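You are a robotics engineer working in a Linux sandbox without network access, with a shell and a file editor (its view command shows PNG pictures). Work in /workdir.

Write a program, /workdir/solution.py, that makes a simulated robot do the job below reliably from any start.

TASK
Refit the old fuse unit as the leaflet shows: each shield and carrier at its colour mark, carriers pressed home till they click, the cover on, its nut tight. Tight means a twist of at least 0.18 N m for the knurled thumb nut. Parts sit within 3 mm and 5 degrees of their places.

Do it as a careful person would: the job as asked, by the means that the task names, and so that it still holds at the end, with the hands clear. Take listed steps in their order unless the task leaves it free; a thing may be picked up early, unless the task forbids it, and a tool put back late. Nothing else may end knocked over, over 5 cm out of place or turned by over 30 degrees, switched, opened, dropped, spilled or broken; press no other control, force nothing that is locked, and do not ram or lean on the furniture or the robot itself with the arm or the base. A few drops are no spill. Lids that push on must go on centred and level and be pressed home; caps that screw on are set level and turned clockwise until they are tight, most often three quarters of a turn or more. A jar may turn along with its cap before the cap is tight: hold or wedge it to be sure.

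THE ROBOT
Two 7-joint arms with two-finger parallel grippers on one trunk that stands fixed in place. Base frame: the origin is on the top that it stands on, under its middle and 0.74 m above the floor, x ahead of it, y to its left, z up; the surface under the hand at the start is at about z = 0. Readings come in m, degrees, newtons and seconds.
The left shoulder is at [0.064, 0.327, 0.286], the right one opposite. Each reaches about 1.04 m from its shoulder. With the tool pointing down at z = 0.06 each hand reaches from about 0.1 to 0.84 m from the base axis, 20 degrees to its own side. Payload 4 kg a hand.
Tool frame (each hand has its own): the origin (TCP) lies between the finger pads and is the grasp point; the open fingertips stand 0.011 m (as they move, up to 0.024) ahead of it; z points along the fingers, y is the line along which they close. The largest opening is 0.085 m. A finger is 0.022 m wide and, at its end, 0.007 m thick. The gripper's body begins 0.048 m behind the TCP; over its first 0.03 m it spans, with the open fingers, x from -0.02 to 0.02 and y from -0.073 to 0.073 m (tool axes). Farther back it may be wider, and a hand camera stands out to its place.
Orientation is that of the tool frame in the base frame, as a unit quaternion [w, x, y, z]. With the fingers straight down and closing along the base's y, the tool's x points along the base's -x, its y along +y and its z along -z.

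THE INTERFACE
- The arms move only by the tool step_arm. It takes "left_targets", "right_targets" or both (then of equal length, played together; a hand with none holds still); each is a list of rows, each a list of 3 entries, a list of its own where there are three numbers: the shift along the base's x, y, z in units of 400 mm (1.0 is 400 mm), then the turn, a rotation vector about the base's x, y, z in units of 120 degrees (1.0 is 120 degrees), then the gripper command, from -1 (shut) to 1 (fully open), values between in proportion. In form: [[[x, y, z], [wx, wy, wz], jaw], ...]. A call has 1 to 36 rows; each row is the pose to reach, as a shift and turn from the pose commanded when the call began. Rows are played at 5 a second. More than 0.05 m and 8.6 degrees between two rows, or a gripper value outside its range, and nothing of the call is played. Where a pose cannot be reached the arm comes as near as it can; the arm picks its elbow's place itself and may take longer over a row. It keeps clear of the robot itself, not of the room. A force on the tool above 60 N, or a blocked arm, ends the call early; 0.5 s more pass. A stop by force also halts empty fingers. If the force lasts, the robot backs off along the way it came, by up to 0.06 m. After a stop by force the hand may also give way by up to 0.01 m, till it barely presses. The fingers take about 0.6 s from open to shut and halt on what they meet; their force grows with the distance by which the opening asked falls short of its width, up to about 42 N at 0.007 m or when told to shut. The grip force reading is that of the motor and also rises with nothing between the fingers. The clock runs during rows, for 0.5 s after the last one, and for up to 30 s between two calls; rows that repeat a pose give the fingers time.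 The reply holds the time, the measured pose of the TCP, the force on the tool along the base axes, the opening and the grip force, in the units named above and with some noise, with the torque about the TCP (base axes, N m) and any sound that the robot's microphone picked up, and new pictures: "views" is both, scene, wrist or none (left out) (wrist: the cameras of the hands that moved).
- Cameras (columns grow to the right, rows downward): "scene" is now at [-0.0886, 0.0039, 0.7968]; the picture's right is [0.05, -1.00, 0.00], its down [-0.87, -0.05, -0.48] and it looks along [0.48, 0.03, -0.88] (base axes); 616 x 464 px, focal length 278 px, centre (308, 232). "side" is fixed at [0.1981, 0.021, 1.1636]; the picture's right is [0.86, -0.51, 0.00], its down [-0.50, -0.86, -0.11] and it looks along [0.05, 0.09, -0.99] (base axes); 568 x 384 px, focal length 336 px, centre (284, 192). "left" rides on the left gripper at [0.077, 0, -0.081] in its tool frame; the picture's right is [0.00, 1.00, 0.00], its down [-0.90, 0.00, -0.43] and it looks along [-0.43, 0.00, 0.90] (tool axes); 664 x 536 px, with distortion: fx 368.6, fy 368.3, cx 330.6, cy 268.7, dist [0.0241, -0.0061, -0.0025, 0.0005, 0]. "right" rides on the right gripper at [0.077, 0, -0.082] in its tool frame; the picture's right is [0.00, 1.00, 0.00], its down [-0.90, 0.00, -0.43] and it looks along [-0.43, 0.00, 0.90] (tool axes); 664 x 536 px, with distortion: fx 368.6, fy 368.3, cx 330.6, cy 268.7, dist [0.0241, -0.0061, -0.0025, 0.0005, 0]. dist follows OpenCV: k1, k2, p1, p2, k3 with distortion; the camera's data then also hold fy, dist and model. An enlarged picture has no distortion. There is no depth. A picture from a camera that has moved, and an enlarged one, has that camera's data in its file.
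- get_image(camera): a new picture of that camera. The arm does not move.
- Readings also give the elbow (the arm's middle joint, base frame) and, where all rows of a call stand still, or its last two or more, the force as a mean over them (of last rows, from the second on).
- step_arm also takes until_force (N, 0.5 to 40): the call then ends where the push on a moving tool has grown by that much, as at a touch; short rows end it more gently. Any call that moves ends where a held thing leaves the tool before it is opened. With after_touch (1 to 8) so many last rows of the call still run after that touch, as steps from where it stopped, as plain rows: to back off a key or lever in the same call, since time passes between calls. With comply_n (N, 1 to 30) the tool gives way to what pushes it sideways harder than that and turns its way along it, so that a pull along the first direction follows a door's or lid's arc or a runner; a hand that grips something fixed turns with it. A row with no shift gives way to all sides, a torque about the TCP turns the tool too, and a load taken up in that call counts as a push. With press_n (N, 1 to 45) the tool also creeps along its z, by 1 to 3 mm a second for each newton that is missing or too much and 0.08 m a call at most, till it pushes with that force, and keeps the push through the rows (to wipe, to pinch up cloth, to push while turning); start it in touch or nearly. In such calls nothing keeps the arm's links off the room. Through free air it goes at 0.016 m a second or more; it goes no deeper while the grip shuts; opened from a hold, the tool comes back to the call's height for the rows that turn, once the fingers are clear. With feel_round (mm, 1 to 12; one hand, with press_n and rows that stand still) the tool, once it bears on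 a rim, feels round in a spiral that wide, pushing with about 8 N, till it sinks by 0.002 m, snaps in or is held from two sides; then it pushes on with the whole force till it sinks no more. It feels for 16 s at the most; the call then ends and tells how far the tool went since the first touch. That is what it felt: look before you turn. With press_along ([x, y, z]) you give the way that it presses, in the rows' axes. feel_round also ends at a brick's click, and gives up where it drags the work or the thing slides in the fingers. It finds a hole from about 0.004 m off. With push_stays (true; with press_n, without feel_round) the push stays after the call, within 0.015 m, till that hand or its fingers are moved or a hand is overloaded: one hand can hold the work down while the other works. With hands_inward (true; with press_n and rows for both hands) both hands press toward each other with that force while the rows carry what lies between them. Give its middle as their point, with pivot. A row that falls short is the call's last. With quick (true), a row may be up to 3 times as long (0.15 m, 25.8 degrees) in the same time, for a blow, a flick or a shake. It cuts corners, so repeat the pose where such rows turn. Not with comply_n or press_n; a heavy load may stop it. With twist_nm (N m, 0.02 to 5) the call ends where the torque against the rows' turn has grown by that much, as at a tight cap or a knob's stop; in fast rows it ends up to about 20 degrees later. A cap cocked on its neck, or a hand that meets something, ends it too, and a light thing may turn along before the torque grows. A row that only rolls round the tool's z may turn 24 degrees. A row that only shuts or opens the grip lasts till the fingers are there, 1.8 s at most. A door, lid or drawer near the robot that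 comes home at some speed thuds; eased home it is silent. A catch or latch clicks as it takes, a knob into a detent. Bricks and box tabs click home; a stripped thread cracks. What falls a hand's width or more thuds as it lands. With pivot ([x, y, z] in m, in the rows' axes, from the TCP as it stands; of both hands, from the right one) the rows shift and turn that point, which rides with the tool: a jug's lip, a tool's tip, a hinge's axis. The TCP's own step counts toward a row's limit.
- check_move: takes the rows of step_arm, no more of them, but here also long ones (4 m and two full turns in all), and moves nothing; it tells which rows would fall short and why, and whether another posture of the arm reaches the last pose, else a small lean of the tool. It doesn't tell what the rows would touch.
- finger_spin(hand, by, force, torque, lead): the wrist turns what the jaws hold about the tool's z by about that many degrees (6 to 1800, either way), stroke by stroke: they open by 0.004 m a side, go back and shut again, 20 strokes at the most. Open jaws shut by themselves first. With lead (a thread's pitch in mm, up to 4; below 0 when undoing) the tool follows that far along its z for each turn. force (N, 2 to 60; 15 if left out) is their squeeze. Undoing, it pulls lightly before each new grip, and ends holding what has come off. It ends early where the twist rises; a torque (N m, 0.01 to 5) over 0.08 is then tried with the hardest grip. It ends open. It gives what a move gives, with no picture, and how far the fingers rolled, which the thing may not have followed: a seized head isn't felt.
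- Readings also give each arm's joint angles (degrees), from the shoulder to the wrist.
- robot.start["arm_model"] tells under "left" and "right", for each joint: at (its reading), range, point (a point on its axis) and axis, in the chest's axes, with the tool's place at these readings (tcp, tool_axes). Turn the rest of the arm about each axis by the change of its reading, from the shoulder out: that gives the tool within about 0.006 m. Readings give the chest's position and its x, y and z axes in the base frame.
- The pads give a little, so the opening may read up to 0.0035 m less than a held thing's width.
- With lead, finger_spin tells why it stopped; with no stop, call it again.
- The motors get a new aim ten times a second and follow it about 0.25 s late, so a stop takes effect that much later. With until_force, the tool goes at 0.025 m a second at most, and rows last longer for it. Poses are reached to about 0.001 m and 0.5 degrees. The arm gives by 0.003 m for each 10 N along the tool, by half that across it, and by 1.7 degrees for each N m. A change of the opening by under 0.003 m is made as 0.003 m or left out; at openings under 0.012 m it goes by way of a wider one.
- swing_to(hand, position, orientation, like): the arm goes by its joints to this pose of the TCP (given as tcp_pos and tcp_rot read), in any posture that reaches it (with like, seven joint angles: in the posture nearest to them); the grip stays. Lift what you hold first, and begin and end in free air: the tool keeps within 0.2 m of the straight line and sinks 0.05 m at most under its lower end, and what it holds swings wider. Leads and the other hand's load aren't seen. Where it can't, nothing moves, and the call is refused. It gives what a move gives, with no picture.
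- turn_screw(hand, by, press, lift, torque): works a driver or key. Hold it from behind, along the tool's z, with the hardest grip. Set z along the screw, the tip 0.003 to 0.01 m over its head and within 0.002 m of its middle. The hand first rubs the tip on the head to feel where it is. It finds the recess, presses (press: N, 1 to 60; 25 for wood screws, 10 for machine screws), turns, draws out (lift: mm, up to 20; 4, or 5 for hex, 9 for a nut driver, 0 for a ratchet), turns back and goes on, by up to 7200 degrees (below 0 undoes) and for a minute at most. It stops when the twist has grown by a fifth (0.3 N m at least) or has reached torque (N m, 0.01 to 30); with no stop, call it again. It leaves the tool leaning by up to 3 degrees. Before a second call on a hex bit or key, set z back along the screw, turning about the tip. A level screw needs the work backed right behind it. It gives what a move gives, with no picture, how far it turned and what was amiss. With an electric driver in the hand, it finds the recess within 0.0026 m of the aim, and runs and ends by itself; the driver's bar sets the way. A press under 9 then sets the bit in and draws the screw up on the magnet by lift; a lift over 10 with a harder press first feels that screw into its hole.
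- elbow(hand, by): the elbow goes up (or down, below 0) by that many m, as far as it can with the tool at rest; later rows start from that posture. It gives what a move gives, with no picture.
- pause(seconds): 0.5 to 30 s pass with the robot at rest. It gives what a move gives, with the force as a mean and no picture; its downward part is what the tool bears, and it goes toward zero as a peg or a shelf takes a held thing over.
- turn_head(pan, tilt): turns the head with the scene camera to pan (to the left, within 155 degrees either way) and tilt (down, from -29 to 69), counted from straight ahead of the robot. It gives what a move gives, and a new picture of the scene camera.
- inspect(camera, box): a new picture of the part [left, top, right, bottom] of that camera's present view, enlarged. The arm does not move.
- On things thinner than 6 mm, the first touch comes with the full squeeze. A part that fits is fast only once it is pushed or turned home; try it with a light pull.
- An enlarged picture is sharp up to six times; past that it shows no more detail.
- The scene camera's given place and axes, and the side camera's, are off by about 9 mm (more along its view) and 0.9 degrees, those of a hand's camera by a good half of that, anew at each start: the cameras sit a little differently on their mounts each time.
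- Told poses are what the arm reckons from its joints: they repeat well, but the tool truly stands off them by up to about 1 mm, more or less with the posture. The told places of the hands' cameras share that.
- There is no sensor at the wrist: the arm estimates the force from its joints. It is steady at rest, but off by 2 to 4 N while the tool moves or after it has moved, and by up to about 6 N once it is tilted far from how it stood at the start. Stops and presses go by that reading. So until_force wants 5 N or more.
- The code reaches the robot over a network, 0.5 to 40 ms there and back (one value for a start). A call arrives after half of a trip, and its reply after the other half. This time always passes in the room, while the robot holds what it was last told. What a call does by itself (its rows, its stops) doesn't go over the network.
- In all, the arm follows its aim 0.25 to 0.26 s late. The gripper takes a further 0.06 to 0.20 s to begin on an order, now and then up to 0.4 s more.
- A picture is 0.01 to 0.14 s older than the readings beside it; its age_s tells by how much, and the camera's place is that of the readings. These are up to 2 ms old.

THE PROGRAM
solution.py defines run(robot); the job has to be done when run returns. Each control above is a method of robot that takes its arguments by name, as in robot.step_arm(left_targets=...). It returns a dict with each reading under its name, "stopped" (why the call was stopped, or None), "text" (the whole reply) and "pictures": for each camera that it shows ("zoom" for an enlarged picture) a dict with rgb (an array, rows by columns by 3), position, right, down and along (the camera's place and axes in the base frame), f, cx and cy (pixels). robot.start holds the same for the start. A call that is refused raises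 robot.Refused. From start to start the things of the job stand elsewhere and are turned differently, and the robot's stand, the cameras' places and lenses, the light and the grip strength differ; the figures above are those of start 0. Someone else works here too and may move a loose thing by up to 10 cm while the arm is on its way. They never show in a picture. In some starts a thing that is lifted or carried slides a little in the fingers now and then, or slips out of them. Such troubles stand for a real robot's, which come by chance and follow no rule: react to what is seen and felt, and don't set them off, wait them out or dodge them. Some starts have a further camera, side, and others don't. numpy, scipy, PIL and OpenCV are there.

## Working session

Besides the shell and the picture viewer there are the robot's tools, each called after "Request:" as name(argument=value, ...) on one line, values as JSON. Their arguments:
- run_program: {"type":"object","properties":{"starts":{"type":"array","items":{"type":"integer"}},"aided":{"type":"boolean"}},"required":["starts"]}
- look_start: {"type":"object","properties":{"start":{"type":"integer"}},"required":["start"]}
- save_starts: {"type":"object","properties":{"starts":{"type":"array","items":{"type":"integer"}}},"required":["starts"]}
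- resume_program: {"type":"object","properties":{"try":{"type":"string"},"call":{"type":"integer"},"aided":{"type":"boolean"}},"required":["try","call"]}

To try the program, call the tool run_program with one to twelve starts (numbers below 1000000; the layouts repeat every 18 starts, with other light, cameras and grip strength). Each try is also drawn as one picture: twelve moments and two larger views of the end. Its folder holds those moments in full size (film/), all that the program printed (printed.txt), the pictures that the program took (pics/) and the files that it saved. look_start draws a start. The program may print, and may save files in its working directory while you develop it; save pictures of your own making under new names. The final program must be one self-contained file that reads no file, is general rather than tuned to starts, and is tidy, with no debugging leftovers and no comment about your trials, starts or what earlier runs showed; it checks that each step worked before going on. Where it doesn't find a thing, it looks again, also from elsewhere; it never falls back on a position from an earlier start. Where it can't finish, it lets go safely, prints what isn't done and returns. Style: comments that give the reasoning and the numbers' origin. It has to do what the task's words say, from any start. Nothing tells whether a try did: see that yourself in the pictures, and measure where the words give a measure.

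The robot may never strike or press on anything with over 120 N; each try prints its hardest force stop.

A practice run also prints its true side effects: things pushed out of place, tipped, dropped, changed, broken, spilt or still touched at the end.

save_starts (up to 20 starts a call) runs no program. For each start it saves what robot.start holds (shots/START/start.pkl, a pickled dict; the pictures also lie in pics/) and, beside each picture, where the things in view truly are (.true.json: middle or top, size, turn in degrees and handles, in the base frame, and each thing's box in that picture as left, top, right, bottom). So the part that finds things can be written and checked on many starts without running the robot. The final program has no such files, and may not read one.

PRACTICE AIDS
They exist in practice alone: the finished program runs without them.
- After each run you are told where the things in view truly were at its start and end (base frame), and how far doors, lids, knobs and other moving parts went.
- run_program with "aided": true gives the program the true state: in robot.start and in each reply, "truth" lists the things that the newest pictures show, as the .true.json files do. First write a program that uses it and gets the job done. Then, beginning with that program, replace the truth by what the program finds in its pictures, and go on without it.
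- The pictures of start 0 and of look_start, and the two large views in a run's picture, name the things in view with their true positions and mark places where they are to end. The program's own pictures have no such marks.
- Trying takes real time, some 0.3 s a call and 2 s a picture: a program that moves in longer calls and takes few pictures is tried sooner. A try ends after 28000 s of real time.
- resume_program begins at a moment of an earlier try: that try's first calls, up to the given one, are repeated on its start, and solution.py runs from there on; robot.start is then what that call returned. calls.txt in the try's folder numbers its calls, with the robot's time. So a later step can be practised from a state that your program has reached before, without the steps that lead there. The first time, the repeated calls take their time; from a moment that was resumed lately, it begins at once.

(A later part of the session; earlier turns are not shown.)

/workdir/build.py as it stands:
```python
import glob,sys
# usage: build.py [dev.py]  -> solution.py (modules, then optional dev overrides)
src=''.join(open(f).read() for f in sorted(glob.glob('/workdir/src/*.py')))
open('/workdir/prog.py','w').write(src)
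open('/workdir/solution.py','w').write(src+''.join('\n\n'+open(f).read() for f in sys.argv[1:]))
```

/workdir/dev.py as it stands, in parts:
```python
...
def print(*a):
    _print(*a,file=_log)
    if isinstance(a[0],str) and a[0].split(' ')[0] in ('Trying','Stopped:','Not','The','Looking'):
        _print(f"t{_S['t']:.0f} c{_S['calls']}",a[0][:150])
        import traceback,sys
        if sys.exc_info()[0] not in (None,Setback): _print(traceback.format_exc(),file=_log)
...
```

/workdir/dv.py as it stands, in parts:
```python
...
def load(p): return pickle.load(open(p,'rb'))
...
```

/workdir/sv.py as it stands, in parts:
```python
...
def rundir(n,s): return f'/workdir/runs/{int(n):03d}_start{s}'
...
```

```bash
cd /workdir && export OMP_NUM_THREADS=1 OPENBLAS_NUM_THREADS=1 && grep -n "" runs/043_start34/log.txt | sed -n '1,26p' | cut -c1-150; python3 - <<'E'
from sv import *
run=rundir(43,34); F=sorted(glob.glob(run+'/s*_*.pkl'))[:22]; ims=[]
for f in F:
    d=load(f); T=[(t['name'][5:10],t['centre'],t['yaw'],t['tilt']) for t in d['truth'] or [] if 'cover' in t['name'] or 'leaflet' in t['name']]
    if d['view']: print(os.path.basename(f),T)
E
```

```text
1:[s1 c4 t1293] === advance  cover
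2:[s2 c5 t1293] glance lf[ 476. -108.] 0.1s .hoF(306,-357,11|0.98) .coF(492,267,20|0.85)
3:   plan .coF(492,266,20|0.86) left FINAL lean 0 w74 o85 flaw0.0 0.4s
4:[s3 c8 t1301] study 0.1s .coF(488,268,21|0.76)
5:   plan .coF(488,268,21|0.76) left FINAL lean 0 w74 o85 flaw0.0 0.6s
6:[s4 c15 t1310]   taken cover shift [ 0.6  0.  -0.1] [-0.2 -0.2  0.1] share 0.84 3 w 0.074
7:[s5 c17 t1312] glance lf[ 476. -108.] 0.1s .hoF(306,-357,11|0.96)
8:DROP cover [-109.3   43.2  111.2]
9:quiet: the cover left the fingers
10:peek [339.4  84.3   0. ]
11:[s6 c23 t1321] study 0.9s 
12:[s7 c23 t1321] === advance  cover
13:[s8 c24 t1321] glance lf[ 476. -108.] 0.1s .hoF(306,-357,11|0.96)
14:[s9 c27 t1330] glance lf[ 476. -108.] 0.1s .hoF(306,-357,11|0.97)
15:[s10 c28 t1330] study 0.1s 
16:[s11 c29 t1330] study 0.1s 
17:[s12 c30 t1330] study 0.1s 
18:[s13 c31 t1330] study 0.1s 
19:[s14 c32 t1330] study 0.1s .hoF(305,-358,10|1.00)
20:[s15 c33 t1330] study 0.5s .hoF(305,-358,10|0.59)
21:[s16 c34 t1330] study 0.9s .hoF(305,-358,9|0.99) .nuF(275,-512,10|1.00)
22:[s17 c35 t1330] study 0.3s .hoF(305,-358,9|0.61) .nuF(275,-512,10|0.99)
23:peek [ 140. -440.    0.]
24:[s18 c37 t1335] study 0.3s .hoF(307,-358,9|1.00)
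25:peek [540. 190.   0.]
26:[s19 c41 t1345] study 0.3s 
s002_glance.pkl [('cover', [0.489, 0.267, 0.029], -74.0, 0)]
s003_study.pkl [('cover', [0.489, 0.267, 0.029], -74.0, 0), ('unit ', [0.565, -0.112, 0.133], -90.0, 0)]
s004_load.pkl [('cover', [0.489, 0.266, 0.029], -74.0, 0), ('unit ', [0.565, -0.112, 0.133], -90.0, 0)]
s005_glance.pkl [('cover', [0.488, 0.267, 0.108], -74.0, 1), ('unit ', [0.565, -0.112, 0.133], -90.0, 0)]
s006_study.pkl [('cover', [0.485, 0.087, 0.037], -97.0, 90), ('unit ', [0.588, -0.118, 0.133], -96.0, 0)]
s008_glance.pkl [('cover', [0.485, 0.087, 0.037], -97.0, 90), ('unit ', [0.588, -0.118, 0.133], -96.0, 0)]
s009_glance.pkl [('cover', [0.485, 0.087, 0.037], -97.0, 90)]
s010_study.pkl [('cover', [0.485, 0.087, 0.037], -97.0, 90)]
s011_study.pkl [('cover', [0.485, 0.087, 0.037], -97.0, 90)]
s012_study.pkl [('cover', [0.485, 0.087, 0.037], -97.0, 90)]
s013_study.pkl [('cover', [0.485, 0.087, 0.037], -97.0, 90)]
s014_study.pkl [('cover', [0.485, 0.087, 0.037], -97.0, 90)]
s015_study.pkl [('cover', [0.485, 0.087, 0.037], -97.0, 90)]
s016_study.pkl [('cover', [0.485, 0.087, 0.037], -97.0, 90)]
s017_study.pkl [('cover', [0.485, 0.087, 0.037], -97.0, 90)]
s018_study.pkl [('cover', [0.485, 0.087, 0.037], -97.0, 90)]
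s019_study.pkl [('cover', [0.485, 0.087, 0.037], -97.0, 90), ('unit ', [0.588, -0.118, 0.133], -96.0, 0)]
s020_study.pkl [('cover', [0.485, 0.087, 0.037], -97.0, 90)]
s021_study.pkl [('cover', [0.485, 0.087, 0.037], -97.0, 90)]
s022_study.pkl [('cover', [0.485, 0.087, 0.037], -97.0, 90), ('unit ', [0.588, -0.118, 0.133], -96.0, 0)]
```

```bash
cd /workdir && export OMP_NUM_THREADS=1 OPENBLAS_NUM_THREADS=1 && python3 build.py && awk 'length>120{print FILENAME": "FNR": "length}' solution.py; python3 -m pyflakes solution.py 2>&1 | head; python3 -c "import solution"; grep -nE "self\.found|TEST|debug|start [0-9]|run [0-9]" solution.py; cp -r src src_044; cp solution.py v/solution_044.py
```

```text
python3.13: No module named pyflakes
```

Request:
run_program(starts=[66,67,68,69,70,71,72,73,74,75,76,77])

```text
start 66: the program ran to its end; ended at 1296 s after 682 calls; force stops 0; side effects: none; picture: runs/044_start66/film.png
truly, at the start (base frame, m): fuse shield middle [0.132, -0.006, 0.006], turned 177.0 degrees; fuse shield middle [0.386, 0.129, 0.006], turned -30.0 degrees; fuse shield middle [0.125, 0.087, 0.006], turned -18.0 degrees; fuse shield middle [0.232, 0.102, 0.006], turned -84.0 degrees; fuse shield middle [0.092, 0.176, 0.006], turned 54.0 degrees; fuse shield middle [0.255, 0.216, 0.006], turned -41.0 degrees; fuse cover middle [0.523, 0.152, 0.029], turned -67.0 degrees; fuse carrier middle [0.346, -0.458, 0.026], turned -90.0 degrees; fuse carrier middle [0.189, -0.36, 0.011], turned -54.0 degrees; fuse carrier middle [0.466, -0.52, 0.011], turned 97.0 degrees; fuse carrier middle [0.264, -0.458, 0.026], turned -90.0 degrees; fuse carrier middle [0.264, -0.511, 0.026], turned -90.0 degrees; fuse carrier middle [0.414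, -0.336, 0.011], turned 172.0 degrees; knurled thumb nut middle [0.221, -0.582, 0.008], turned -29.0 degrees; carrier holder middle [0.305, -0.458, 0.011], turned -90.0 degrees; fuse unit leaflet middle [0.577, -0.229, 0.133], turned -82.0 degrees
truly, at the end (base frame, m): fuse shield middle [0.295, -0.017, 0.044], turned 90.0 degrees; fuse shield middle [0.295, -0.06, 0.044], turned -90.0 degrees; fuse shield middle [0.295, -0.101, 0.044], turned -90.0 degrees; fuse shield middle [0.295, -0.149, 0.044], turned -90.0 degrees; fuse shield middle [0.295, -0.191, 0.044], turned -90.0 degrees; fuse shield middle [0.295, -0.233, 0.044], turned -90.0 degrees; fuse cover middle [0.295, -0.124, 0.071], turned -90.0 degrees; fuse carrier middle [0.295, -0.016, 0.054], turned -90.0 degrees; fuse carrier middle [0.295, -0.06, 0.054], turned 90.0 degrees; fuse carrier middle [0.295, -0.1, 0.054], turned 90.0 degrees; fuse carrier middle [0.295, -0.148, 0.054], turned -90.0 degrees; fuse carrier middle [0.295, -0.19, 0.054], turned -90.0 degrees; fuse carrier middle [0.295, -0.232, 0.054], turned 90.0 degrees; knurled thumb nut middle [0.295, -0.125, 0.093], turned 16.0 degrees
Trying again: the yellow carrier left the fingers
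Trying again: the white carrier has slid in the fingers
The fuse unit is refitted.

start 67: the program ran to its end; ended at 1281 s after 674 calls; force stops 0; side effects: none; picture: runs/044_start67/film.png
truly, at the start (base frame, m): fuse shield middle [0.163, -0.034, 0.006], turned 18.0 degrees; fuse shield middle [0.352, 0.363, 0.006], turned 171.0 degrees; fuse shield middle [0.068, 0.1, 0.006], turned 137.0 degrees; fuse shield middle [0.209, 0.114, 0.006], turned -165.0 degrees; fuse shield middle [0.289, 0.315, 0.006], turned -15.0 degrees; fuse shield middle [0.278, 0.222, 0.006], turned 172.0 degrees; fuse cover middle [0.425, 0.154, 0.029], turned -75.0 degrees; fuse carrier middle [0.346, -0.458, 0.026], turned -90.0 degrees; fuse carrier middle [0.164, -0.34, 0.011], turned 84.0 degrees; fuse carrier middle [0.346, -0.511, 0.026], turned -90.0 degrees; fuse carrier middle [0.119, -0.436, 0.011], turned -169.0 degrees; fuse carrier middle [0.129, -0.51, 0.011], turned -93.0 degrees; fuse carrier middle [0.346, -0.405, 0.026], turned -90.0 degrees; knurled thumb nut middle [0.245, -0.62, 0.008], turned -59.0 degrees; fuse unit leaflet middle [0.501, -0.27, 0.133], turned -94.0 degrees; carrier holder middle [0.305, -0.458, 0.011], turned -90.0 degrees
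truly, at the end (base frame, m): fuse shield middle [0.295, -0.017, 0.044], turned -90.0 degrees; fuse shield middle [0.295, -0.059, 0.044], turned 90.0 degrees; fuse shield middle [0.295, -0.101, 0.044], turned 90.0 degrees; fuse shield middle [0.295, -0.149, 0.044], turned -90.0 degrees; fuse shield middle [0.295, -0.191, 0.044], turned -90.0 degrees; fuse shield middle [0.295, -0.234, 0.044], turned 90.0 degrees; fuse cover middle [0.295, -0.124, 0.071], turned -90.0 degrees; fuse carrier middle [0.295, -0.016, 0.054], turned -90.0 degrees; fuse carrier middle [0.295, -0.059, 0.054], turned 90.0 degrees; fuse carrier middle [0.295, -0.1, 0.054], turned -90.0 degrees; fuse carrier middle [0.295, -0.149, 0.054], turned -90.0 degrees; fuse carrier middle [0.295, -0.191, 0.054], turned -90.0 degrees; fuse carrier middle [0.295, -0.233, 0.054], turned -90.0 degrees; knurled thumb nut middle [0.295, -0.125, 0.093], turned 18.0 degrees
The fuse unit is refitted.

start 68: the program ran to its end; ended at 1364 s after 710 calls; force stops 0; side effects: none; picture: runs/044_start68/film.png
truly, at the start (base frame, m): fuse shield middle [0.158, 0.332, 0.006], turned 44.0 degrees; fuse shield middle [0.365, 0.576, 0.006], turned 132.0 degrees; fuse shield middle [0.198, 0.452, 0.006], turned 34.0 degrees; fuse shield middle [0.301, 0.388, 0.006], turned -23.0 degrees; fuse shield middle [0.263, 0.566, 0.006], turned -91.0 degrees; fuse shield middle [0.371, 0.493, 0.006], turned -87.0 degrees; fuse cover middle [0.507, 0.493, 0.029], turned 103.0 degrees; fuse carrier middle [0.389, -0.135, 0.026], turned -76.0 degrees; fuse carrier middle [0.154, 0.003, 0.011], turned -120.0 degrees; fuse carrier middle [0.402, -0.187, 0.026], turned -76.0 degrees; fuse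 carrier middle [0.054, -0.115, 0.011], turned -71.0 degrees; fuse carrier middle [0.086, -0.221, 0.011], turned 46.0 degrees; fuse carrier middle [0.376, -0.084, 0.026], turned -76.0 degrees; knurled thumb nut middle [0.251, -0.322, 0.008], turned -27.0 degrees; fuse unit leaflet middle [0.599, 0.06, 0.133], turned -79.0 degrees; carrier holder middle [0.35, -0.146, 0.011], turned -76.0 degrees
truly, at the end (base frame, m): fuse shield middle [0.295, 0.282, 0.044], turned 90.0 degrees; fuse shield middle [0.295, 0.241, 0.044], turned 89.0 degrees; fuse shield middle [0.295, 0.198, 0.044], turned 90.0 degrees; fuse shield middle [0.295, 0.151, 0.044], turned -90.0 degrees; fuse shield middle [0.295, 0.109, 0.044], turned 90.0 degrees; fuse shield middle [0.295, 0.066, 0.044], turned -90.0 degrees; fuse cover middle [0.294, 0.176, 0.071], turned 90.0 degrees; fuse carrier middle [0.295, 0.282, 0.054], turned -90.0 degrees; fuse carrier middle [0.295, 0.24, 0.054], turned 89.0 degrees; fuse carrier middle [0.295, 0.198, 0.054], turned -90.0 degrees; fuse carrier middle [0.295, 0.15, 0.054], turned -90.0 degrees; fuse carrier middle [0.295, 0.108, 0.054], turned -90.0 degrees; fuse carrier middle [0.295, 0.066, 0.054], turned -90.0 degrees; knurled thumb nut middle [0.295, 0.175, 0.093], turned 61.0 degrees
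Trying again: the fingers met something by the green shield
Trying again: the nut left the fingers
The fuse unit is refitted.

start 69: the program ran to its end; ended at 1136 s after 606 calls; force stops 0; side effects: none; picture: runs/044_start69/film.png
truly, at the start (base frame, m): fuse shield middle [0.147, -0.155, 0.006], turned 136.0 degrees; fuse shield middle [0.327, 0.154, 0.006], turned 164.0 degrees; fuse shield middle [0.158, -0.048, 0.006], turned -103.0 degrees; fuse shield middle [0.259, 0.031, 0.006], turned -175.0 degrees; fuse shield middle [0.23, 0.105, 0.006], turned -103.0 degrees; fuse shield middle [0.315, 0.062, 0.006], turned -90.0 degrees; fuse cover middle [0.496, 0.085, 0.029], turned 144.0 degrees; fuse carrier middle [0.346, -0.558, 0.026], turned -90.0 degrees; fuse carrier middle [0.234, -0.502, 0.026], turned 81.0 degrees; fuse carrier middle [0.453, -0.639, 0.011], turned 36.0 degrees; fuse carrier middle [0.124, -0.57, 0.011], turned -143.0 degrees; fuse carrier middle [0.317, -0.659, 0.011], turned -93.0 degrees; fuse carrier middle [0.346, -0.505, 0.026], turned -90.0 degrees; knurled thumb nut middle [0.373, -0.759, 0.008], turned -39.0 degrees; carrier holder middle [0.305, -0.558, 0.011], turned -90.0 degrees; fuse unit leaflet middle [0.535, -0.338, 0.133], turned -78.0 degrees
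truly, at the end (base frame, m): fuse shield middle [0.295, -0.117, 0.044], turned 90.0 degrees; fuse shield middle [0.295, -0.159, 0.044], turned 90.0 degrees; fuse shield middle [0.295, -0.201, 0.044], turned -90.0 degrees; fuse shield middle [0.295, -0.25, 0.044], turned 90.0 degrees; fuse shield middle [0.295, -0.291, 0.044], turned -91.0 degrees; fuse shield middle [0.295, -0.333, 0.044], turned -90.0 degrees; fuse cover middle [0.295, -0.224, 0.071], turned 90.0 degrees; fuse carrier middle [0.295, -0.117, 0.054], turned -90.0 degrees; fuse carrier middle [0.295, -0.158, 0.054], turned 90.0 degrees; fuse carrier middle [0.295, -0.2, 0.054], turned 89.0 degrees; fuse carrier middle [0.295, -0.249, 0.054], turned -90.0 degrees; fuse carrier middle [0.295, -0.291, 0.054], turned -91.0 degrees; fuse carrier middle [0.295, -0.334, 0.054], turned -90.0 degrees; knurled thumb nut middle [0.295, -0.225, 0.093], turned 48.0 degrees; carrier holder middle [0.305, -0.558, 0.011], turned -90.0 degrees
The fuse unit is refitted.

start 70: the program ran to its end; ended at 1518 s after 832 calls; force stops 0; side effects: none; picture: runs/044_start70/film.png
truly, at the start (base frame, m): fuse shield middle [0.118, 0.169, 0.006], turned -130.0 degrees; fuse shield middle [0.253, 0.441, 0.006], turned 112.0 degrees; fuse shield middle [0.047, 0.249, 0.006], turned -77.0 degrees; fuse shield middle [0.374, 0.173, 0.006], turned -160.0 degrees; fuse shield middle [0.152, 0.359, 0.006], turned 19.0 degrees; fuse shield middle [0.226, 0.214, 0.006], turned -107.0 degrees; fuse cover middle [0.488, 0.267, 0.029], turned -74.0 degrees; fuse carrier middle [0.418, -0.315, 0.011], turned -177.0 degrees; fuse carrier middle [0.15, -0.246, 0.011], turned -17.0 degrees; fuse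 carrier middle [0.421, -0.395, 0.011], turned -86.0 degrees; fuse carrier middle [0.264, -0.358, 0.026], turned -90.0 degrees; fuse carrier middle [0.264, -0.411, 0.026], turned -90.0 degrees; fuse carrier middle [0.409, -0.131, 0.011], turned -155.0 degrees; knurled thumb nut middle [0.277, -0.513, 0.008], turned 107.0 degrees; fuse unit leaflet middle [0.565, -0.112, 0.133], turned -90.0 degrees; carrier holder middle [0.305, -0.358, 0.011], turned -90.0 degrees
truly, at the end (base frame, m): fuse shield middle [0.295, 0.083, 0.044], turned -90.0 degrees; fuse shield middle [0.295, 0.041, 0.044], turned 90.0 degrees; fuse shield middle [0.295, -0.001, 0.044], turned -90.0 degrees; fuse shield middle [0.295, -0.05, 0.044], turned 90.0 degrees; fuse shield middle [0.295, -0.091, 0.044], turned 90.0 degrees; fuse shield middle [0.295, -0.133, 0.044], turned -90.0 degrees; fuse cover middle [0.295, -0.026, 0.071], turned -90.0 degrees; fuse carrier middle [0.295, 0.084, 0.054], turned 90.0 degrees; fuse carrier middle [0.295, 0.04, 0.054], turned 90.0 degrees; fuse carrier middle [0.295, 0.0, 0.054], turned -90.0 degrees; fuse carrier middle [0.295, -0.05, 0.054], turned -90.0 degrees; fuse carrier middle [0.295, -0.091, 0.054], turned -90.0 degrees; fuse carrier middle [0.295, -0.134, 0.054], turned 90.0 degrees; knurled thumb nut middle [0.295, -0.025, 0.093], turned 178.0 degrees
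The fuse unit is refitted.

start 71: the program ran to its end; ended at 1517 s after 777 calls; force stops 0; side effects: none; picture: runs/044_start71/film.png
truly, at the start (base frame, m): fuse shield middle [0.124, 0.194, 0.006], turned 118.0 degrees; fuse shield middle [0.23, 0.509, 0.006], turned -156.0 degrees; fuse shield middle [0.157, 0.261, 0.006], turned -68.0 degrees; fuse shield middle [0.306, 0.302, 0.006], turned 97.0 degrees; fuse shield middle [0.305, 0.437, 0.006], turned -173.0 degrees; fuse shield middle [0.379, 0.398, 0.006], turned -119.0 degrees; fuse cover middle [0.545, 0.284, 0.029], turned -60.0 degrees; fuse carrier middle [0.417, -0.239, 0.011], turned 110.0 degrees; fuse carrier middle [0.207, -0.186, 0.026], turned -104.0 degrees; fuse carrier middle [0.439, -0.366, 0.011], turned 139.0 degrees; fuse carrier middle [0.194, -0.238, 0.026], turned -104.0 degrees; fuse carrier middle [0.285, -0.4, 0.011], turned -99.0 degrees; fuse carrier middle [0.364, -0.158, 0.022], turned -14.0 degrees; knurled thumb nut middle [0.335, -0.473, 0.008], turned -126.0 degrees; fuse unit leaflet middle [0.575, -0.078, 0.133], turned -90.0 degrees; carrier holder middle [0.234, -0.248, 0.011], turned -104.0 degrees
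truly, at the end (base frame, m): fuse shield middle [0.295, 0.183, 0.044], turned 90.0 degrees; fuse shield middle [0.295, 0.14, 0.044], turned 90.0 degrees; fuse shield middle [0.295, 0.099, 0.044], turned -90.0 degrees; fuse shield middle [0.295, 0.05, 0.044], turned 90.0 degrees; fuse shield middle [0.295, 0.008, 0.044], turned 90.0 degrees; fuse shield middle [0.295, -0.034, 0.044], turned 90.0 degrees; fuse cover middle [0.296, 0.076, 0.071], turned -90.0 degrees; fuse carrier middle [0.295, 0.184, 0.054], turned 90.0 degrees; fuse carrier middle [0.295, 0.14, 0.054], turned -90.0 degrees; fuse carrier middle [0.295, 0.1, 0.054], turned 89.0 degrees; fuse carrier middle [0.295, 0.05, 0.054], turned -90.0 degrees; fuse carrier middle [0.295, 0.008, 0.054], turned -90.0 degrees; fuse carrier middle [0.295, -0.034, 0.054], turned -90.0 degrees; knurled thumb nut middle [0.295, 0.075, 0.093], turned -71.0 degrees
Trying again: the green shield left the fingers
Trying again: the blue carrier left the fingers
The fuse unit is refitted.

start 72: the program ran to its end; ended at 1278 s after 682 calls; force stops 0; side effects: none; picture: runs/044_start72/film.png
truly, at the start (base frame, m): fuse shield middle [0.135, 0.265, 0.006], turned -104.0 degrees; fuse shield middle [0.326, 0.444, 0.006], turned -92.0 degrees; fuse shield middle [0.222, 0.324, 0.006], turned -173.0 degrees; fuse shield middle [0.371, 0.304, 0.006], turned -113.0 degrees; fuse shield middle [0.186, 0.497, 0.006], turned -147.0 degrees; fuse shield middle [0.288, 0.314, 0.006], turned -85.0 degrees; fuse cover middle [0.507, 0.412, 0.029], turned -12.0 degrees; fuse carrier middle [0.421, -0.266, 0.026], turned -87.0 degrees; fuse carrier middle [0.1, -0.052, 0.011], turned 116.0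 degrees; fuse carrier middle [0.423, -0.318, 0.026], turned -87.0 degrees; fuse carrier middle [0.339, -0.27, 0.026], turned -87.0 degrees; fuse carrier middle [0.135, -0.195, 0.011], turned -26.0 degrees; fuse carrier middle [0.418, -0.213, 0.026], turned -87.0 degrees; knurled thumb nut middle [0.196, -0.419, 0.008], turned -61.0 degrees; fuse unit leaflet middle [0.564, 0.054, 0.133], turned -98.0 degrees; carrier holder middle [0.38, -0.268, 0.011], turned -87.0 degrees
truly, at the end (base frame, m): fuse shield middle [0.295, 0.183, 0.044], turned -90.0 degrees; fuse shield middle [0.295, 0.141, 0.044], turned -90.0 degrees; fuse shield middle [0.295, 0.099, 0.044], turned 90.0 degrees; fuse shield middle [0.295, 0.05, 0.044], turned -90.0 degrees; fuse shield middle [0.295, 0.009, 0.044], turned 90.0 degrees; fuse shield middle [0.295, -0.033, 0.044], turned -90.0 degrees; fuse cover middle [0.295, 0.075, 0.071], turned -90.0 degrees; fuse carrier middle [0.295, 0.183, 0.054], turned -90.0 degrees; fuse carrier middle [0.295, 0.141, 0.054], turned 90.0 degrees; fuse carrier middle [0.295, 0.1, 0.054], turned -90.0 degrees; fuse carrier middle [0.295, 0.05, 0.054], turned -90.0 degrees; fuse carrier middle [0.295, 0.008, 0.054], turned 90.0 degrees; fuse carrier middle [0.295, -0.034, 0.054], turned -90.0 degrees; knurled thumb nut middle [0.295, 0.075, 0.093], turned 48.0 degrees
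Trying again: the fingers did not close on the red shield
The fuse unit is refitted.

start 73: the program ran to its end; ended at 1428 s after 763 calls; force stops 0; side effects: none; picture: runs/044_start73/film.png
truly, at the start (base frame, m): fuse shield middle [0.159, 0.304, 0.006], turned -121.0 degrees; fuse shield middle [0.386, 0.628, 0.006], turned 108.0 degrees; fuse shield middle [0.174, 0.402, 0.006], turned -119.0 degrees; fuse shield middle [0.355, 0.397, 0.006], turned -80.0 degrees; fuse shield middle [0.179, 0.544, 0.006], turned 154.0 degrees; fuse shield middle [0.257, 0.502, 0.006], turned -78.0 degrees; fuse cover middle [0.539, 0.386, 0.029], turned 164.0 degrees; fuse carrier middle [0.346, -0.158, 0.026], turned -90.0 degrees; fuse carrier middle [0.147, 0.035, 0.011], turned 88.0 degrees; fuse carrier middle [0.346, -0.211, 0.026], turned -90.0 degrees; fuse carrier middle [0.139, -0.15, 0.011], turned -115.0 degrees; fuse carrier middle [0.294, -0.3, 0.011], turned -121.0 degrees; fuse carrier middle [0.412, -0.118, 0.011], turned 90.0 degrees; knurled thumb nut middle [0.045, -0.198, 0.008], turned -46.0 degrees; fuse unit leaflet middle [0.564, 0.015, 0.133], turned -94.0 degrees; carrier holder middle [0.305, -0.158, 0.011], turned -90.0 degrees
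truly, at the end (base frame, m): fuse shield middle [0.295, 0.284, 0.044], turned -90.0 degrees; fuse shield middle [0.295, 0.241, 0.044], turned 90.0 degrees; fuse shield middle [0.295, 0.2, 0.044], turned -90.0 degrees; fuse shield middle [0.295, 0.151, 0.044], turned -90.0 degrees; fuse shield middle [0.295, 0.11, 0.044], turned 90.0 degrees; fuse shield middle [0.295, 0.067, 0.044], turned -90.0 degrees; fuse cover middle [0.295, 0.176, 0.071], turned 90.0 degrees; fuse carrier middle [0.295, 0.284, 0.054], turned -90.0 degrees; fuse carrier middle [0.295, 0.242, 0.054], turned -90.0 degrees; fuse carrier middle [0.295, 0.2, 0.054], turned -90.0 degrees; fuse carrier middle [0.295, 0.152, 0.054], turned 90.0 degrees; fuse carrier middle [0.295, 0.11, 0.054], turned -90.0 degrees; fuse carrier middle [0.295, 0.068, 0.054], turned -90.0 degrees; knurled thumb nut middle [0.295, 0.175, 0.093], turned 15.0 degrees
The fuse unit is refitted.

start 74: the program ran to its end; ended at 1242 s after 661 calls; force stops 0; side effects: none; picture: runs/044_start74/film.png
truly, at the start (base frame, m): fuse shield middle [0.146, 0.015, 0.006], turned -122.0 degrees; fuse shield middle [0.32, 0.269, 0.006], turned -119.0 degrees; fuse shield middle [0.198, 0.108, 0.006], turned -87.0 degrees; fuse shield middle [0.296, 0.105, 0.006], turned 81.0 degrees; fuse shield middle [0.239, 0.296, 0.006], turned -163.0 degrees; fuse shield middle [0.255, 0.202, 0.006], turned -58.0 degrees; fuse cover middle [0.461, 0.135, 0.029], turned -61.0 degrees; fuse carrier middle [0.346, -0.46, 0.026], turned -91.0 degrees; fuse carrier middle [0.144, -0.271, 0.011], turned 28.0 degrees; fuse carrier middle [0.239, -0.565, 0.011], turned 15.0 degrees; fuse carrier middle [0.056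, -0.464, 0.011], turned -171.0 degrees; fuse carrier middle [0.264, -0.512, 0.026], turned -90.0 degrees; fuse carrier middle [0.334, -0.366, 0.024], turned 159.0 degrees; knurled thumb nut middle [0.314, -0.655, 0.008], turned -179.0 degrees; carrier holder middle [0.305, -0.46, 0.011], turned -91.0 degrees; fuse unit leaflet middle [0.579, -0.274, 0.133], turned -105.0 degrees
truly, at the end (base frame, m): fuse shield middle [0.295, -0.017, 0.044], turned -90.0 degrees; fuse shield middle [0.295, -0.06, 0.044], turned -90.0 degrees; fuse shield middle [0.295, -0.101, 0.044], turned -90.0 degrees; fuse shield middle [0.295, -0.149, 0.044], turned 90.0 degrees; fuse shield middle [0.295, -0.191, 0.044], turned 90.0 degrees; fuse shield middle [0.295, -0.233, 0.044], turned -90.0 degrees; fuse cover middle [0.296, -0.124, 0.071], turned -90.0 degrees; fuse carrier middle [0.295, -0.016, 0.054], turned -90.0 degrees; fuse carrier middle [0.295, -0.06, 0.054], turned -90.0 degrees; fuse carrier middle [0.295, -0.1, 0.054], turned -90.0 degrees; fuse carrier middle [0.295, -0.148, 0.054], turned -90.0 degrees; fuse carrier middle [0.295, -0.19, 0.054], turned -90.0 degrees; fuse carrier middle [0.295, -0.232, 0.054], turned -90.0 degrees; knurled thumb nut middle [0.295, -0.125, 0.093], turned -130.0 degrees
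Trying again: no way to take the yellow carrier
The fuse unit is refitted.

start 75: the program ran to its end; ended at 1243 s after 660 calls; force stops 0; side effects: none; picture: runs/044_start75/film.png
truly, at the start (base frame, m): fuse shield middle [0.079, 0.229, 0.006], turned 14.0 degrees; fuse shield middle [0.347, 0.418, 0.006], turned 166.0 degrees; fuse shield middle [0.229, 0.328, 0.006], turned 42.0 degrees; fuse shield middle [0.429, 0.153, 0.006], turned -79.0 degrees; fuse shield middle [0.163, 0.384, 0.006], turned 180.0 degrees; fuse shield middle [0.322, 0.348, 0.006], turned 74.0 degrees; fuse cover middle [0.485, 0.353, 0.029], turned -84.0 degrees; fuse carrier middle [0.417, -0.231, 0.026], turned -75.0 degrees; fuse carrier middle [0.213, -0.279, 0.011], turned 98.0 degrees; fuse carrier middle [0.431, -0.282, 0.026], turned -75.0 degrees; fuse carrier middle [0.338, -0.252, 0.026], turned -75.0 degrees; fuse carrier middle [0.176, -0.401, 0.011], turned -30.0 degrees; fuse carrier middle [0.403, -0.18, 0.026], turned -75.0 degrees; knurled thumb nut middle [0.302, -0.443, 0.008], turned -67.0 degrees; fuse unit leaflet middle [0.594, -0.103, 0.133], turned -91.0 degrees; carrier holder middle [0.378, -0.242, 0.011], turned -75.0 degrees
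truly, at the end (base frame, m): fuse shield middle [0.295, 0.183, 0.044], turned -90.0 degrees; fuse shield middle [0.295, 0.141, 0.044], turned 90.0 degrees; fuse shield middle [0.295, 0.099, 0.044], turned 90.0 degrees; fuse shield middle [0.295, 0.05, 0.044], turned -90.0 degrees; fuse shield middle [0.295, 0.009, 0.044], turned 90.0 degrees; fuse shield middle [0.295, -0.034, 0.044], turned 90.0 degrees; fuse cover middle [0.295, 0.074, 0.071], turned -90.0 degrees; fuse carrier middle [0.295, 0.182, 0.054], turned -90.0 degrees; fuse carrier middle [0.295, 0.142, 0.054], turned -90.0 degrees; fuse carrier middle [0.295, 0.1, 0.054], turned -90.0 degrees; fuse carrier middle [0.295, 0.05, 0.054], turned -90.0 degrees; fuse carrier middle [0.295, 0.009, 0.054], turned -90.0 degrees; fuse carrier middle [0.295, -0.034, 0.054], turned -90.0 degrees; knurled thumb nut middle [0.295, 0.075, 0.093], turned 19.0 degrees
The fuse unit is refitted.

start 76: the program ran to its end; ended at 1305 s after 704 calls; force stops 0; side effects: none; picture: runs/044_start76/film.png
truly, at the start (base frame, m): fuse shield middle [0.205, 0.409, 0.006], turned -75.0 degrees; fuse shield middle [0.351, 0.532, 0.006], turned 43.0 degrees; fuse shield middle [0.138, 0.409, 0.006], turned 8.0 degrees; fuse shield middle [0.31, 0.41, 0.006], turned 61.0 degrees; fuse shield middle [0.255, 0.593, 0.006], turned 120.0 degrees; fuse shield middle [0.278, 0.476, 0.006], turned -66.0 degrees; fuse cover middle [0.555, 0.491, 0.029], turned -149.0 degrees; fuse carrier middle [0.372, -0.179, 0.026], turned -64.0 degrees; fuse carrier middle [0.155, -0.032, 0.011], turned 26.0 degrees; fuse carrier middle [0.396, -0.227, 0.026], turned -64.0 degrees; fuse carrier middle [0.134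, -0.124, 0.011], turned 102.0 degrees; fuse carrier middle [0.322, -0.263, 0.026], turned -64.0 degrees; fuse carrier middle [0.398, -0.062, 0.022], turned -114.0 degrees; knurled thumb nut middle [0.088, -0.186, 0.008], turned -149.0 degrees; fuse unit leaflet middle [0.589, 0.128, 0.133], turned -82.0 degrees; carrier holder middle [0.335, -0.197, 0.011], turned -64.0 degrees
truly, at the end (base frame, m): fuse shield middle [0.295, 0.283, 0.044], turned -90.0 degrees; fuse shield middle [0.295, 0.241, 0.044], turned -90.0 degrees; fuse shield middle [0.295, 0.199, 0.044], turned -90.0 degrees; fuse shield middle [0.295, 0.151, 0.044], turned -90.0 degrees; fuse shield middle [0.295, 0.109, 0.044], turned 90.0 degrees; fuse shield middle [0.295, 0.066, 0.044], turned -90.0 degrees; fuse cover middle [0.294, 0.174, 0.071], turned 90.0 degrees; fuse carrier middle [0.295, 0.284, 0.054], turned -90.0 degrees; fuse carrier middle [0.295, 0.24, 0.054], turned 90.0 degrees; fuse carrier middle [0.295, 0.2, 0.054], turned -90.0 degrees; fuse carrier middle [0.295, 0.152, 0.054], turned -90.0 degrees; fuse carrier middle [0.295, 0.11, 0.054], turned -90.0 degrees; fuse carrier middle [0.295, 0.066, 0.054], turned -90.0 degrees; knurled thumb nut middle [0.295, 0.175, 0.093], turned -23.0 degrees
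The fuse unit is refitted.

start 77: the program ran to its end; ended at 1128 s after 616 calls; force stops 0; side effects: none; picture: runs/044_start77/film.png
truly, at the start (base frame, m): fuse shield middle [0.132, -0.032, 0.006], turned -120.0 degrees; fuse shield middle [0.246, 0.093, 0.006], turned -171.0 degrees; fuse shield middle [0.205, 0.004, 0.006], turned 173.0 degrees; fuse shield middle [0.354, 0.002, 0.006], turned -24.0 degrees; fuse shield middle [0.079, 0.092, 0.006], turned -103.0 degrees; fuse shield middle [0.316, 0.106, 0.006], turned -98.0 degrees; fuse cover middle [0.442, 0.064, 0.029], turned -85.0 degrees; fuse carrier middle [0.475, -0.552, 0.011], turned 17.0 degrees; fuse carrier middle [0.083, -0.485, 0.011], turned 169.0 degrees; fuse carrier middle [0.455, -0.658, 0.011], turned -15.0 degrees; fuse carrier middle [0.264, -0.558, 0.026], turned -90.0 degrees; fuse carrier middle [0.264, -0.611, 0.026], turned -90.0 degrees; fuse carrier middle [0.358, -0.457, 0.022], turned -76.0 degrees; knurled thumb nut middle [0.233, -0.761, 0.008], turned 51.0 degrees; carrier holder middle [0.305, -0.558, 0.011], turned -90.0 degrees; fuse unit leaflet middle [0.625, -0.223, 0.133], turned -91.0 degrees
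truly, at the end (base frame, m): fuse shield middle [0.295, -0.118, 0.044], turned 90.0 degrees; fuse shield middle [0.295, -0.159, 0.044], turned 90.0 degrees; fuse shield middle [0.295, -0.201, 0.044], turned 90.0 degrees; fuse shield middle [0.295, -0.249, 0.044], turned -90.0 degrees; fuse shield middle [0.295, -0.291, 0.044], turned 90.0 degrees; fuse shield middle [0.295, -0.333, 0.044], turned -90.0 degrees; fuse cover middle [0.295, -0.224, 0.071], turned -90.0 degrees; fuse carrier middle [0.295, -0.117, 0.054], turned -90.0 degrees; fuse carrier middle [0.295, -0.158, 0.054], turned -90.0 degrees; fuse carrier middle [0.295, -0.2, 0.054], turned -90.0 degrees; fuse carrier middle [0.295, -0.248, 0.054], turned -90.0 degrees; fuse carrier middle [0.295, -0.291, 0.054], turned -90.0 degrees; fuse carrier middle [0.295, -0.332, 0.054], turned -90.0 degrees; knurled thumb nut middle [0.295, -0.225, 0.093], turned 108.0 degrees; carrier holder middle [0.304, -0.558, 0.011], turned -90.0 degrees
The fuse unit is refitted.
```

```bash
cd /workdir && cmp solution.py v/solution_044.py && echo same && wc -l solution.py && python3 -m py_compile solution.py && echo compiles && grep -nE "open\(|imwrite|pickle|truth|\.true|TODO|DEBUG|debug" solution.py | head -20
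```

```text
same
2419 solution.py
compiles
```

```bash
cd /workdir && grep -niE "\b(trial|trials|earlier run|start [0-9]+|run [0-9]{2,}|practice|aided)\b" solution.py | head -20; echo ---; sed -n 1,45p solution.py; echo ...; tail -n 60 solution.py
```

```text
---
"""Refit the old fuse unit: six shields, six carriers, the cover, then the thumb nut.

The head camera gives the overview. Each hand camera is calibrated on the unit, finds a
part once more just before it is gripped, and measures the held part against its seat.
A part that cannot go straight to its seat (it lies on its side, or too near an arm's foot,
or out of reach of the arm that reaches the seat) is first stood upright on a free spot.
Every step is checked by touch and by sight, and repeated from what is then seen.

Poses are 4 x 4 matrices in the base frame, in metres and radians.
"""
import itertools
import math
from dataclasses import dataclass, field, replace
from functools import cached_property, lru_cache

import cv2
import numpy as np
from scipy.optimize import least_squares, linear_sum_assignment
from scipy.sparse.csgraph import dijkstra
from scipy.spatial.transform import Rotation

MM = 0.001
DEG = math.pi / 180
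UP = np.array([0.0, 0.0, 1.0])


class Setback(Exception):
    """A step did not work; the caller recovers, looks again and tries anew."""


class Refusal(Setback):
    """The robot refused a call; nothing has moved."""


# A degenerate picture can also upset a fit or a drawing; that is handled like any setback.
TROUBLES = (Setback, ValueError, cv2.error)


# ---------------------------------------------------------------------------- geometry

def frame(position=(0, 0, 0), turn=(0, 0, 0)):
    """The pose with this position and this rotation vector."""
    pose = np.eye(4)
    pose[:3, :3] = cv2.Rodrigues(np.array(turn, float))[0]
    pose[:3, 3] = position
...
        for arm in self.arms:
            self.empty(arm)
            fallen, arm.fallen = arm.fallen, None
            if fallen:
                self.peek(fallen.place * [1, 1, 0])

    def work(self):
        """Fit the parts kind by kind, the nearest to the hand at work first.

        A part that gives trouble waits until the others have had their turn. But one that has
        fallen on the unit, or may have, would be in their way, and gets three more tries at once.
        """
        moves, setbacks = dict.fromkeys(PARTS, 0), dict.fromkeys(PARTS, 0)

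        def rank(part):
            thing = self.bench.known(*part)
            if thing is None or BOARD.at(self.bench.unit).grown(UP).distance(thing.place) < 0:
                return setbacks[part] - 3, 0
            arm = max(self.arms, key=lambda each: effort(each.posture, self.planner.parked[each]))
            return setbacks[part], np.linalg.norm(thing.place - arm.pose[:3, 3])

        while undone := self.undone():
            part = min((part for part in undone if part[0] is undone[0][0]), key=rank)
            if setbacks[part] > 8:
                return
            try:
                if setbacks[part] > 1:
                    self.survey()
                self.advance(*part)
                # No part takes more than four moves, unless something on the table has been misread.
                moves[part] += 1
                if moves[part] > 3 and part in self.undone():
                    raise Setback(f"the {name_of(*part)} gets no nearer to its seat")
            except TROUBLES as reason:
                self.note(reason)
                moves[part], setbacks[part] = 0, setbacks[part] + 1
                self.bench.astray.add(part)
                self.recover()

    def do(self):
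        for _ in range(3):
            try:
                self.colours = self.prepare()
                break
            except TROUBLES as reason:
                self.note(reason)
        else:
            return
        self.work()
        self.park(self.arms)


def run(robot):
    job = Job(robot)
    try:
        job.do()
    except TROUBLES as reason:
        print(f"Stopped: {reason}")
    undone = [name_of(*part) for part in job.undone()]
    print("Not done: " + ", ".join(undone) if undone else "The fuse unit is refitted.")
```

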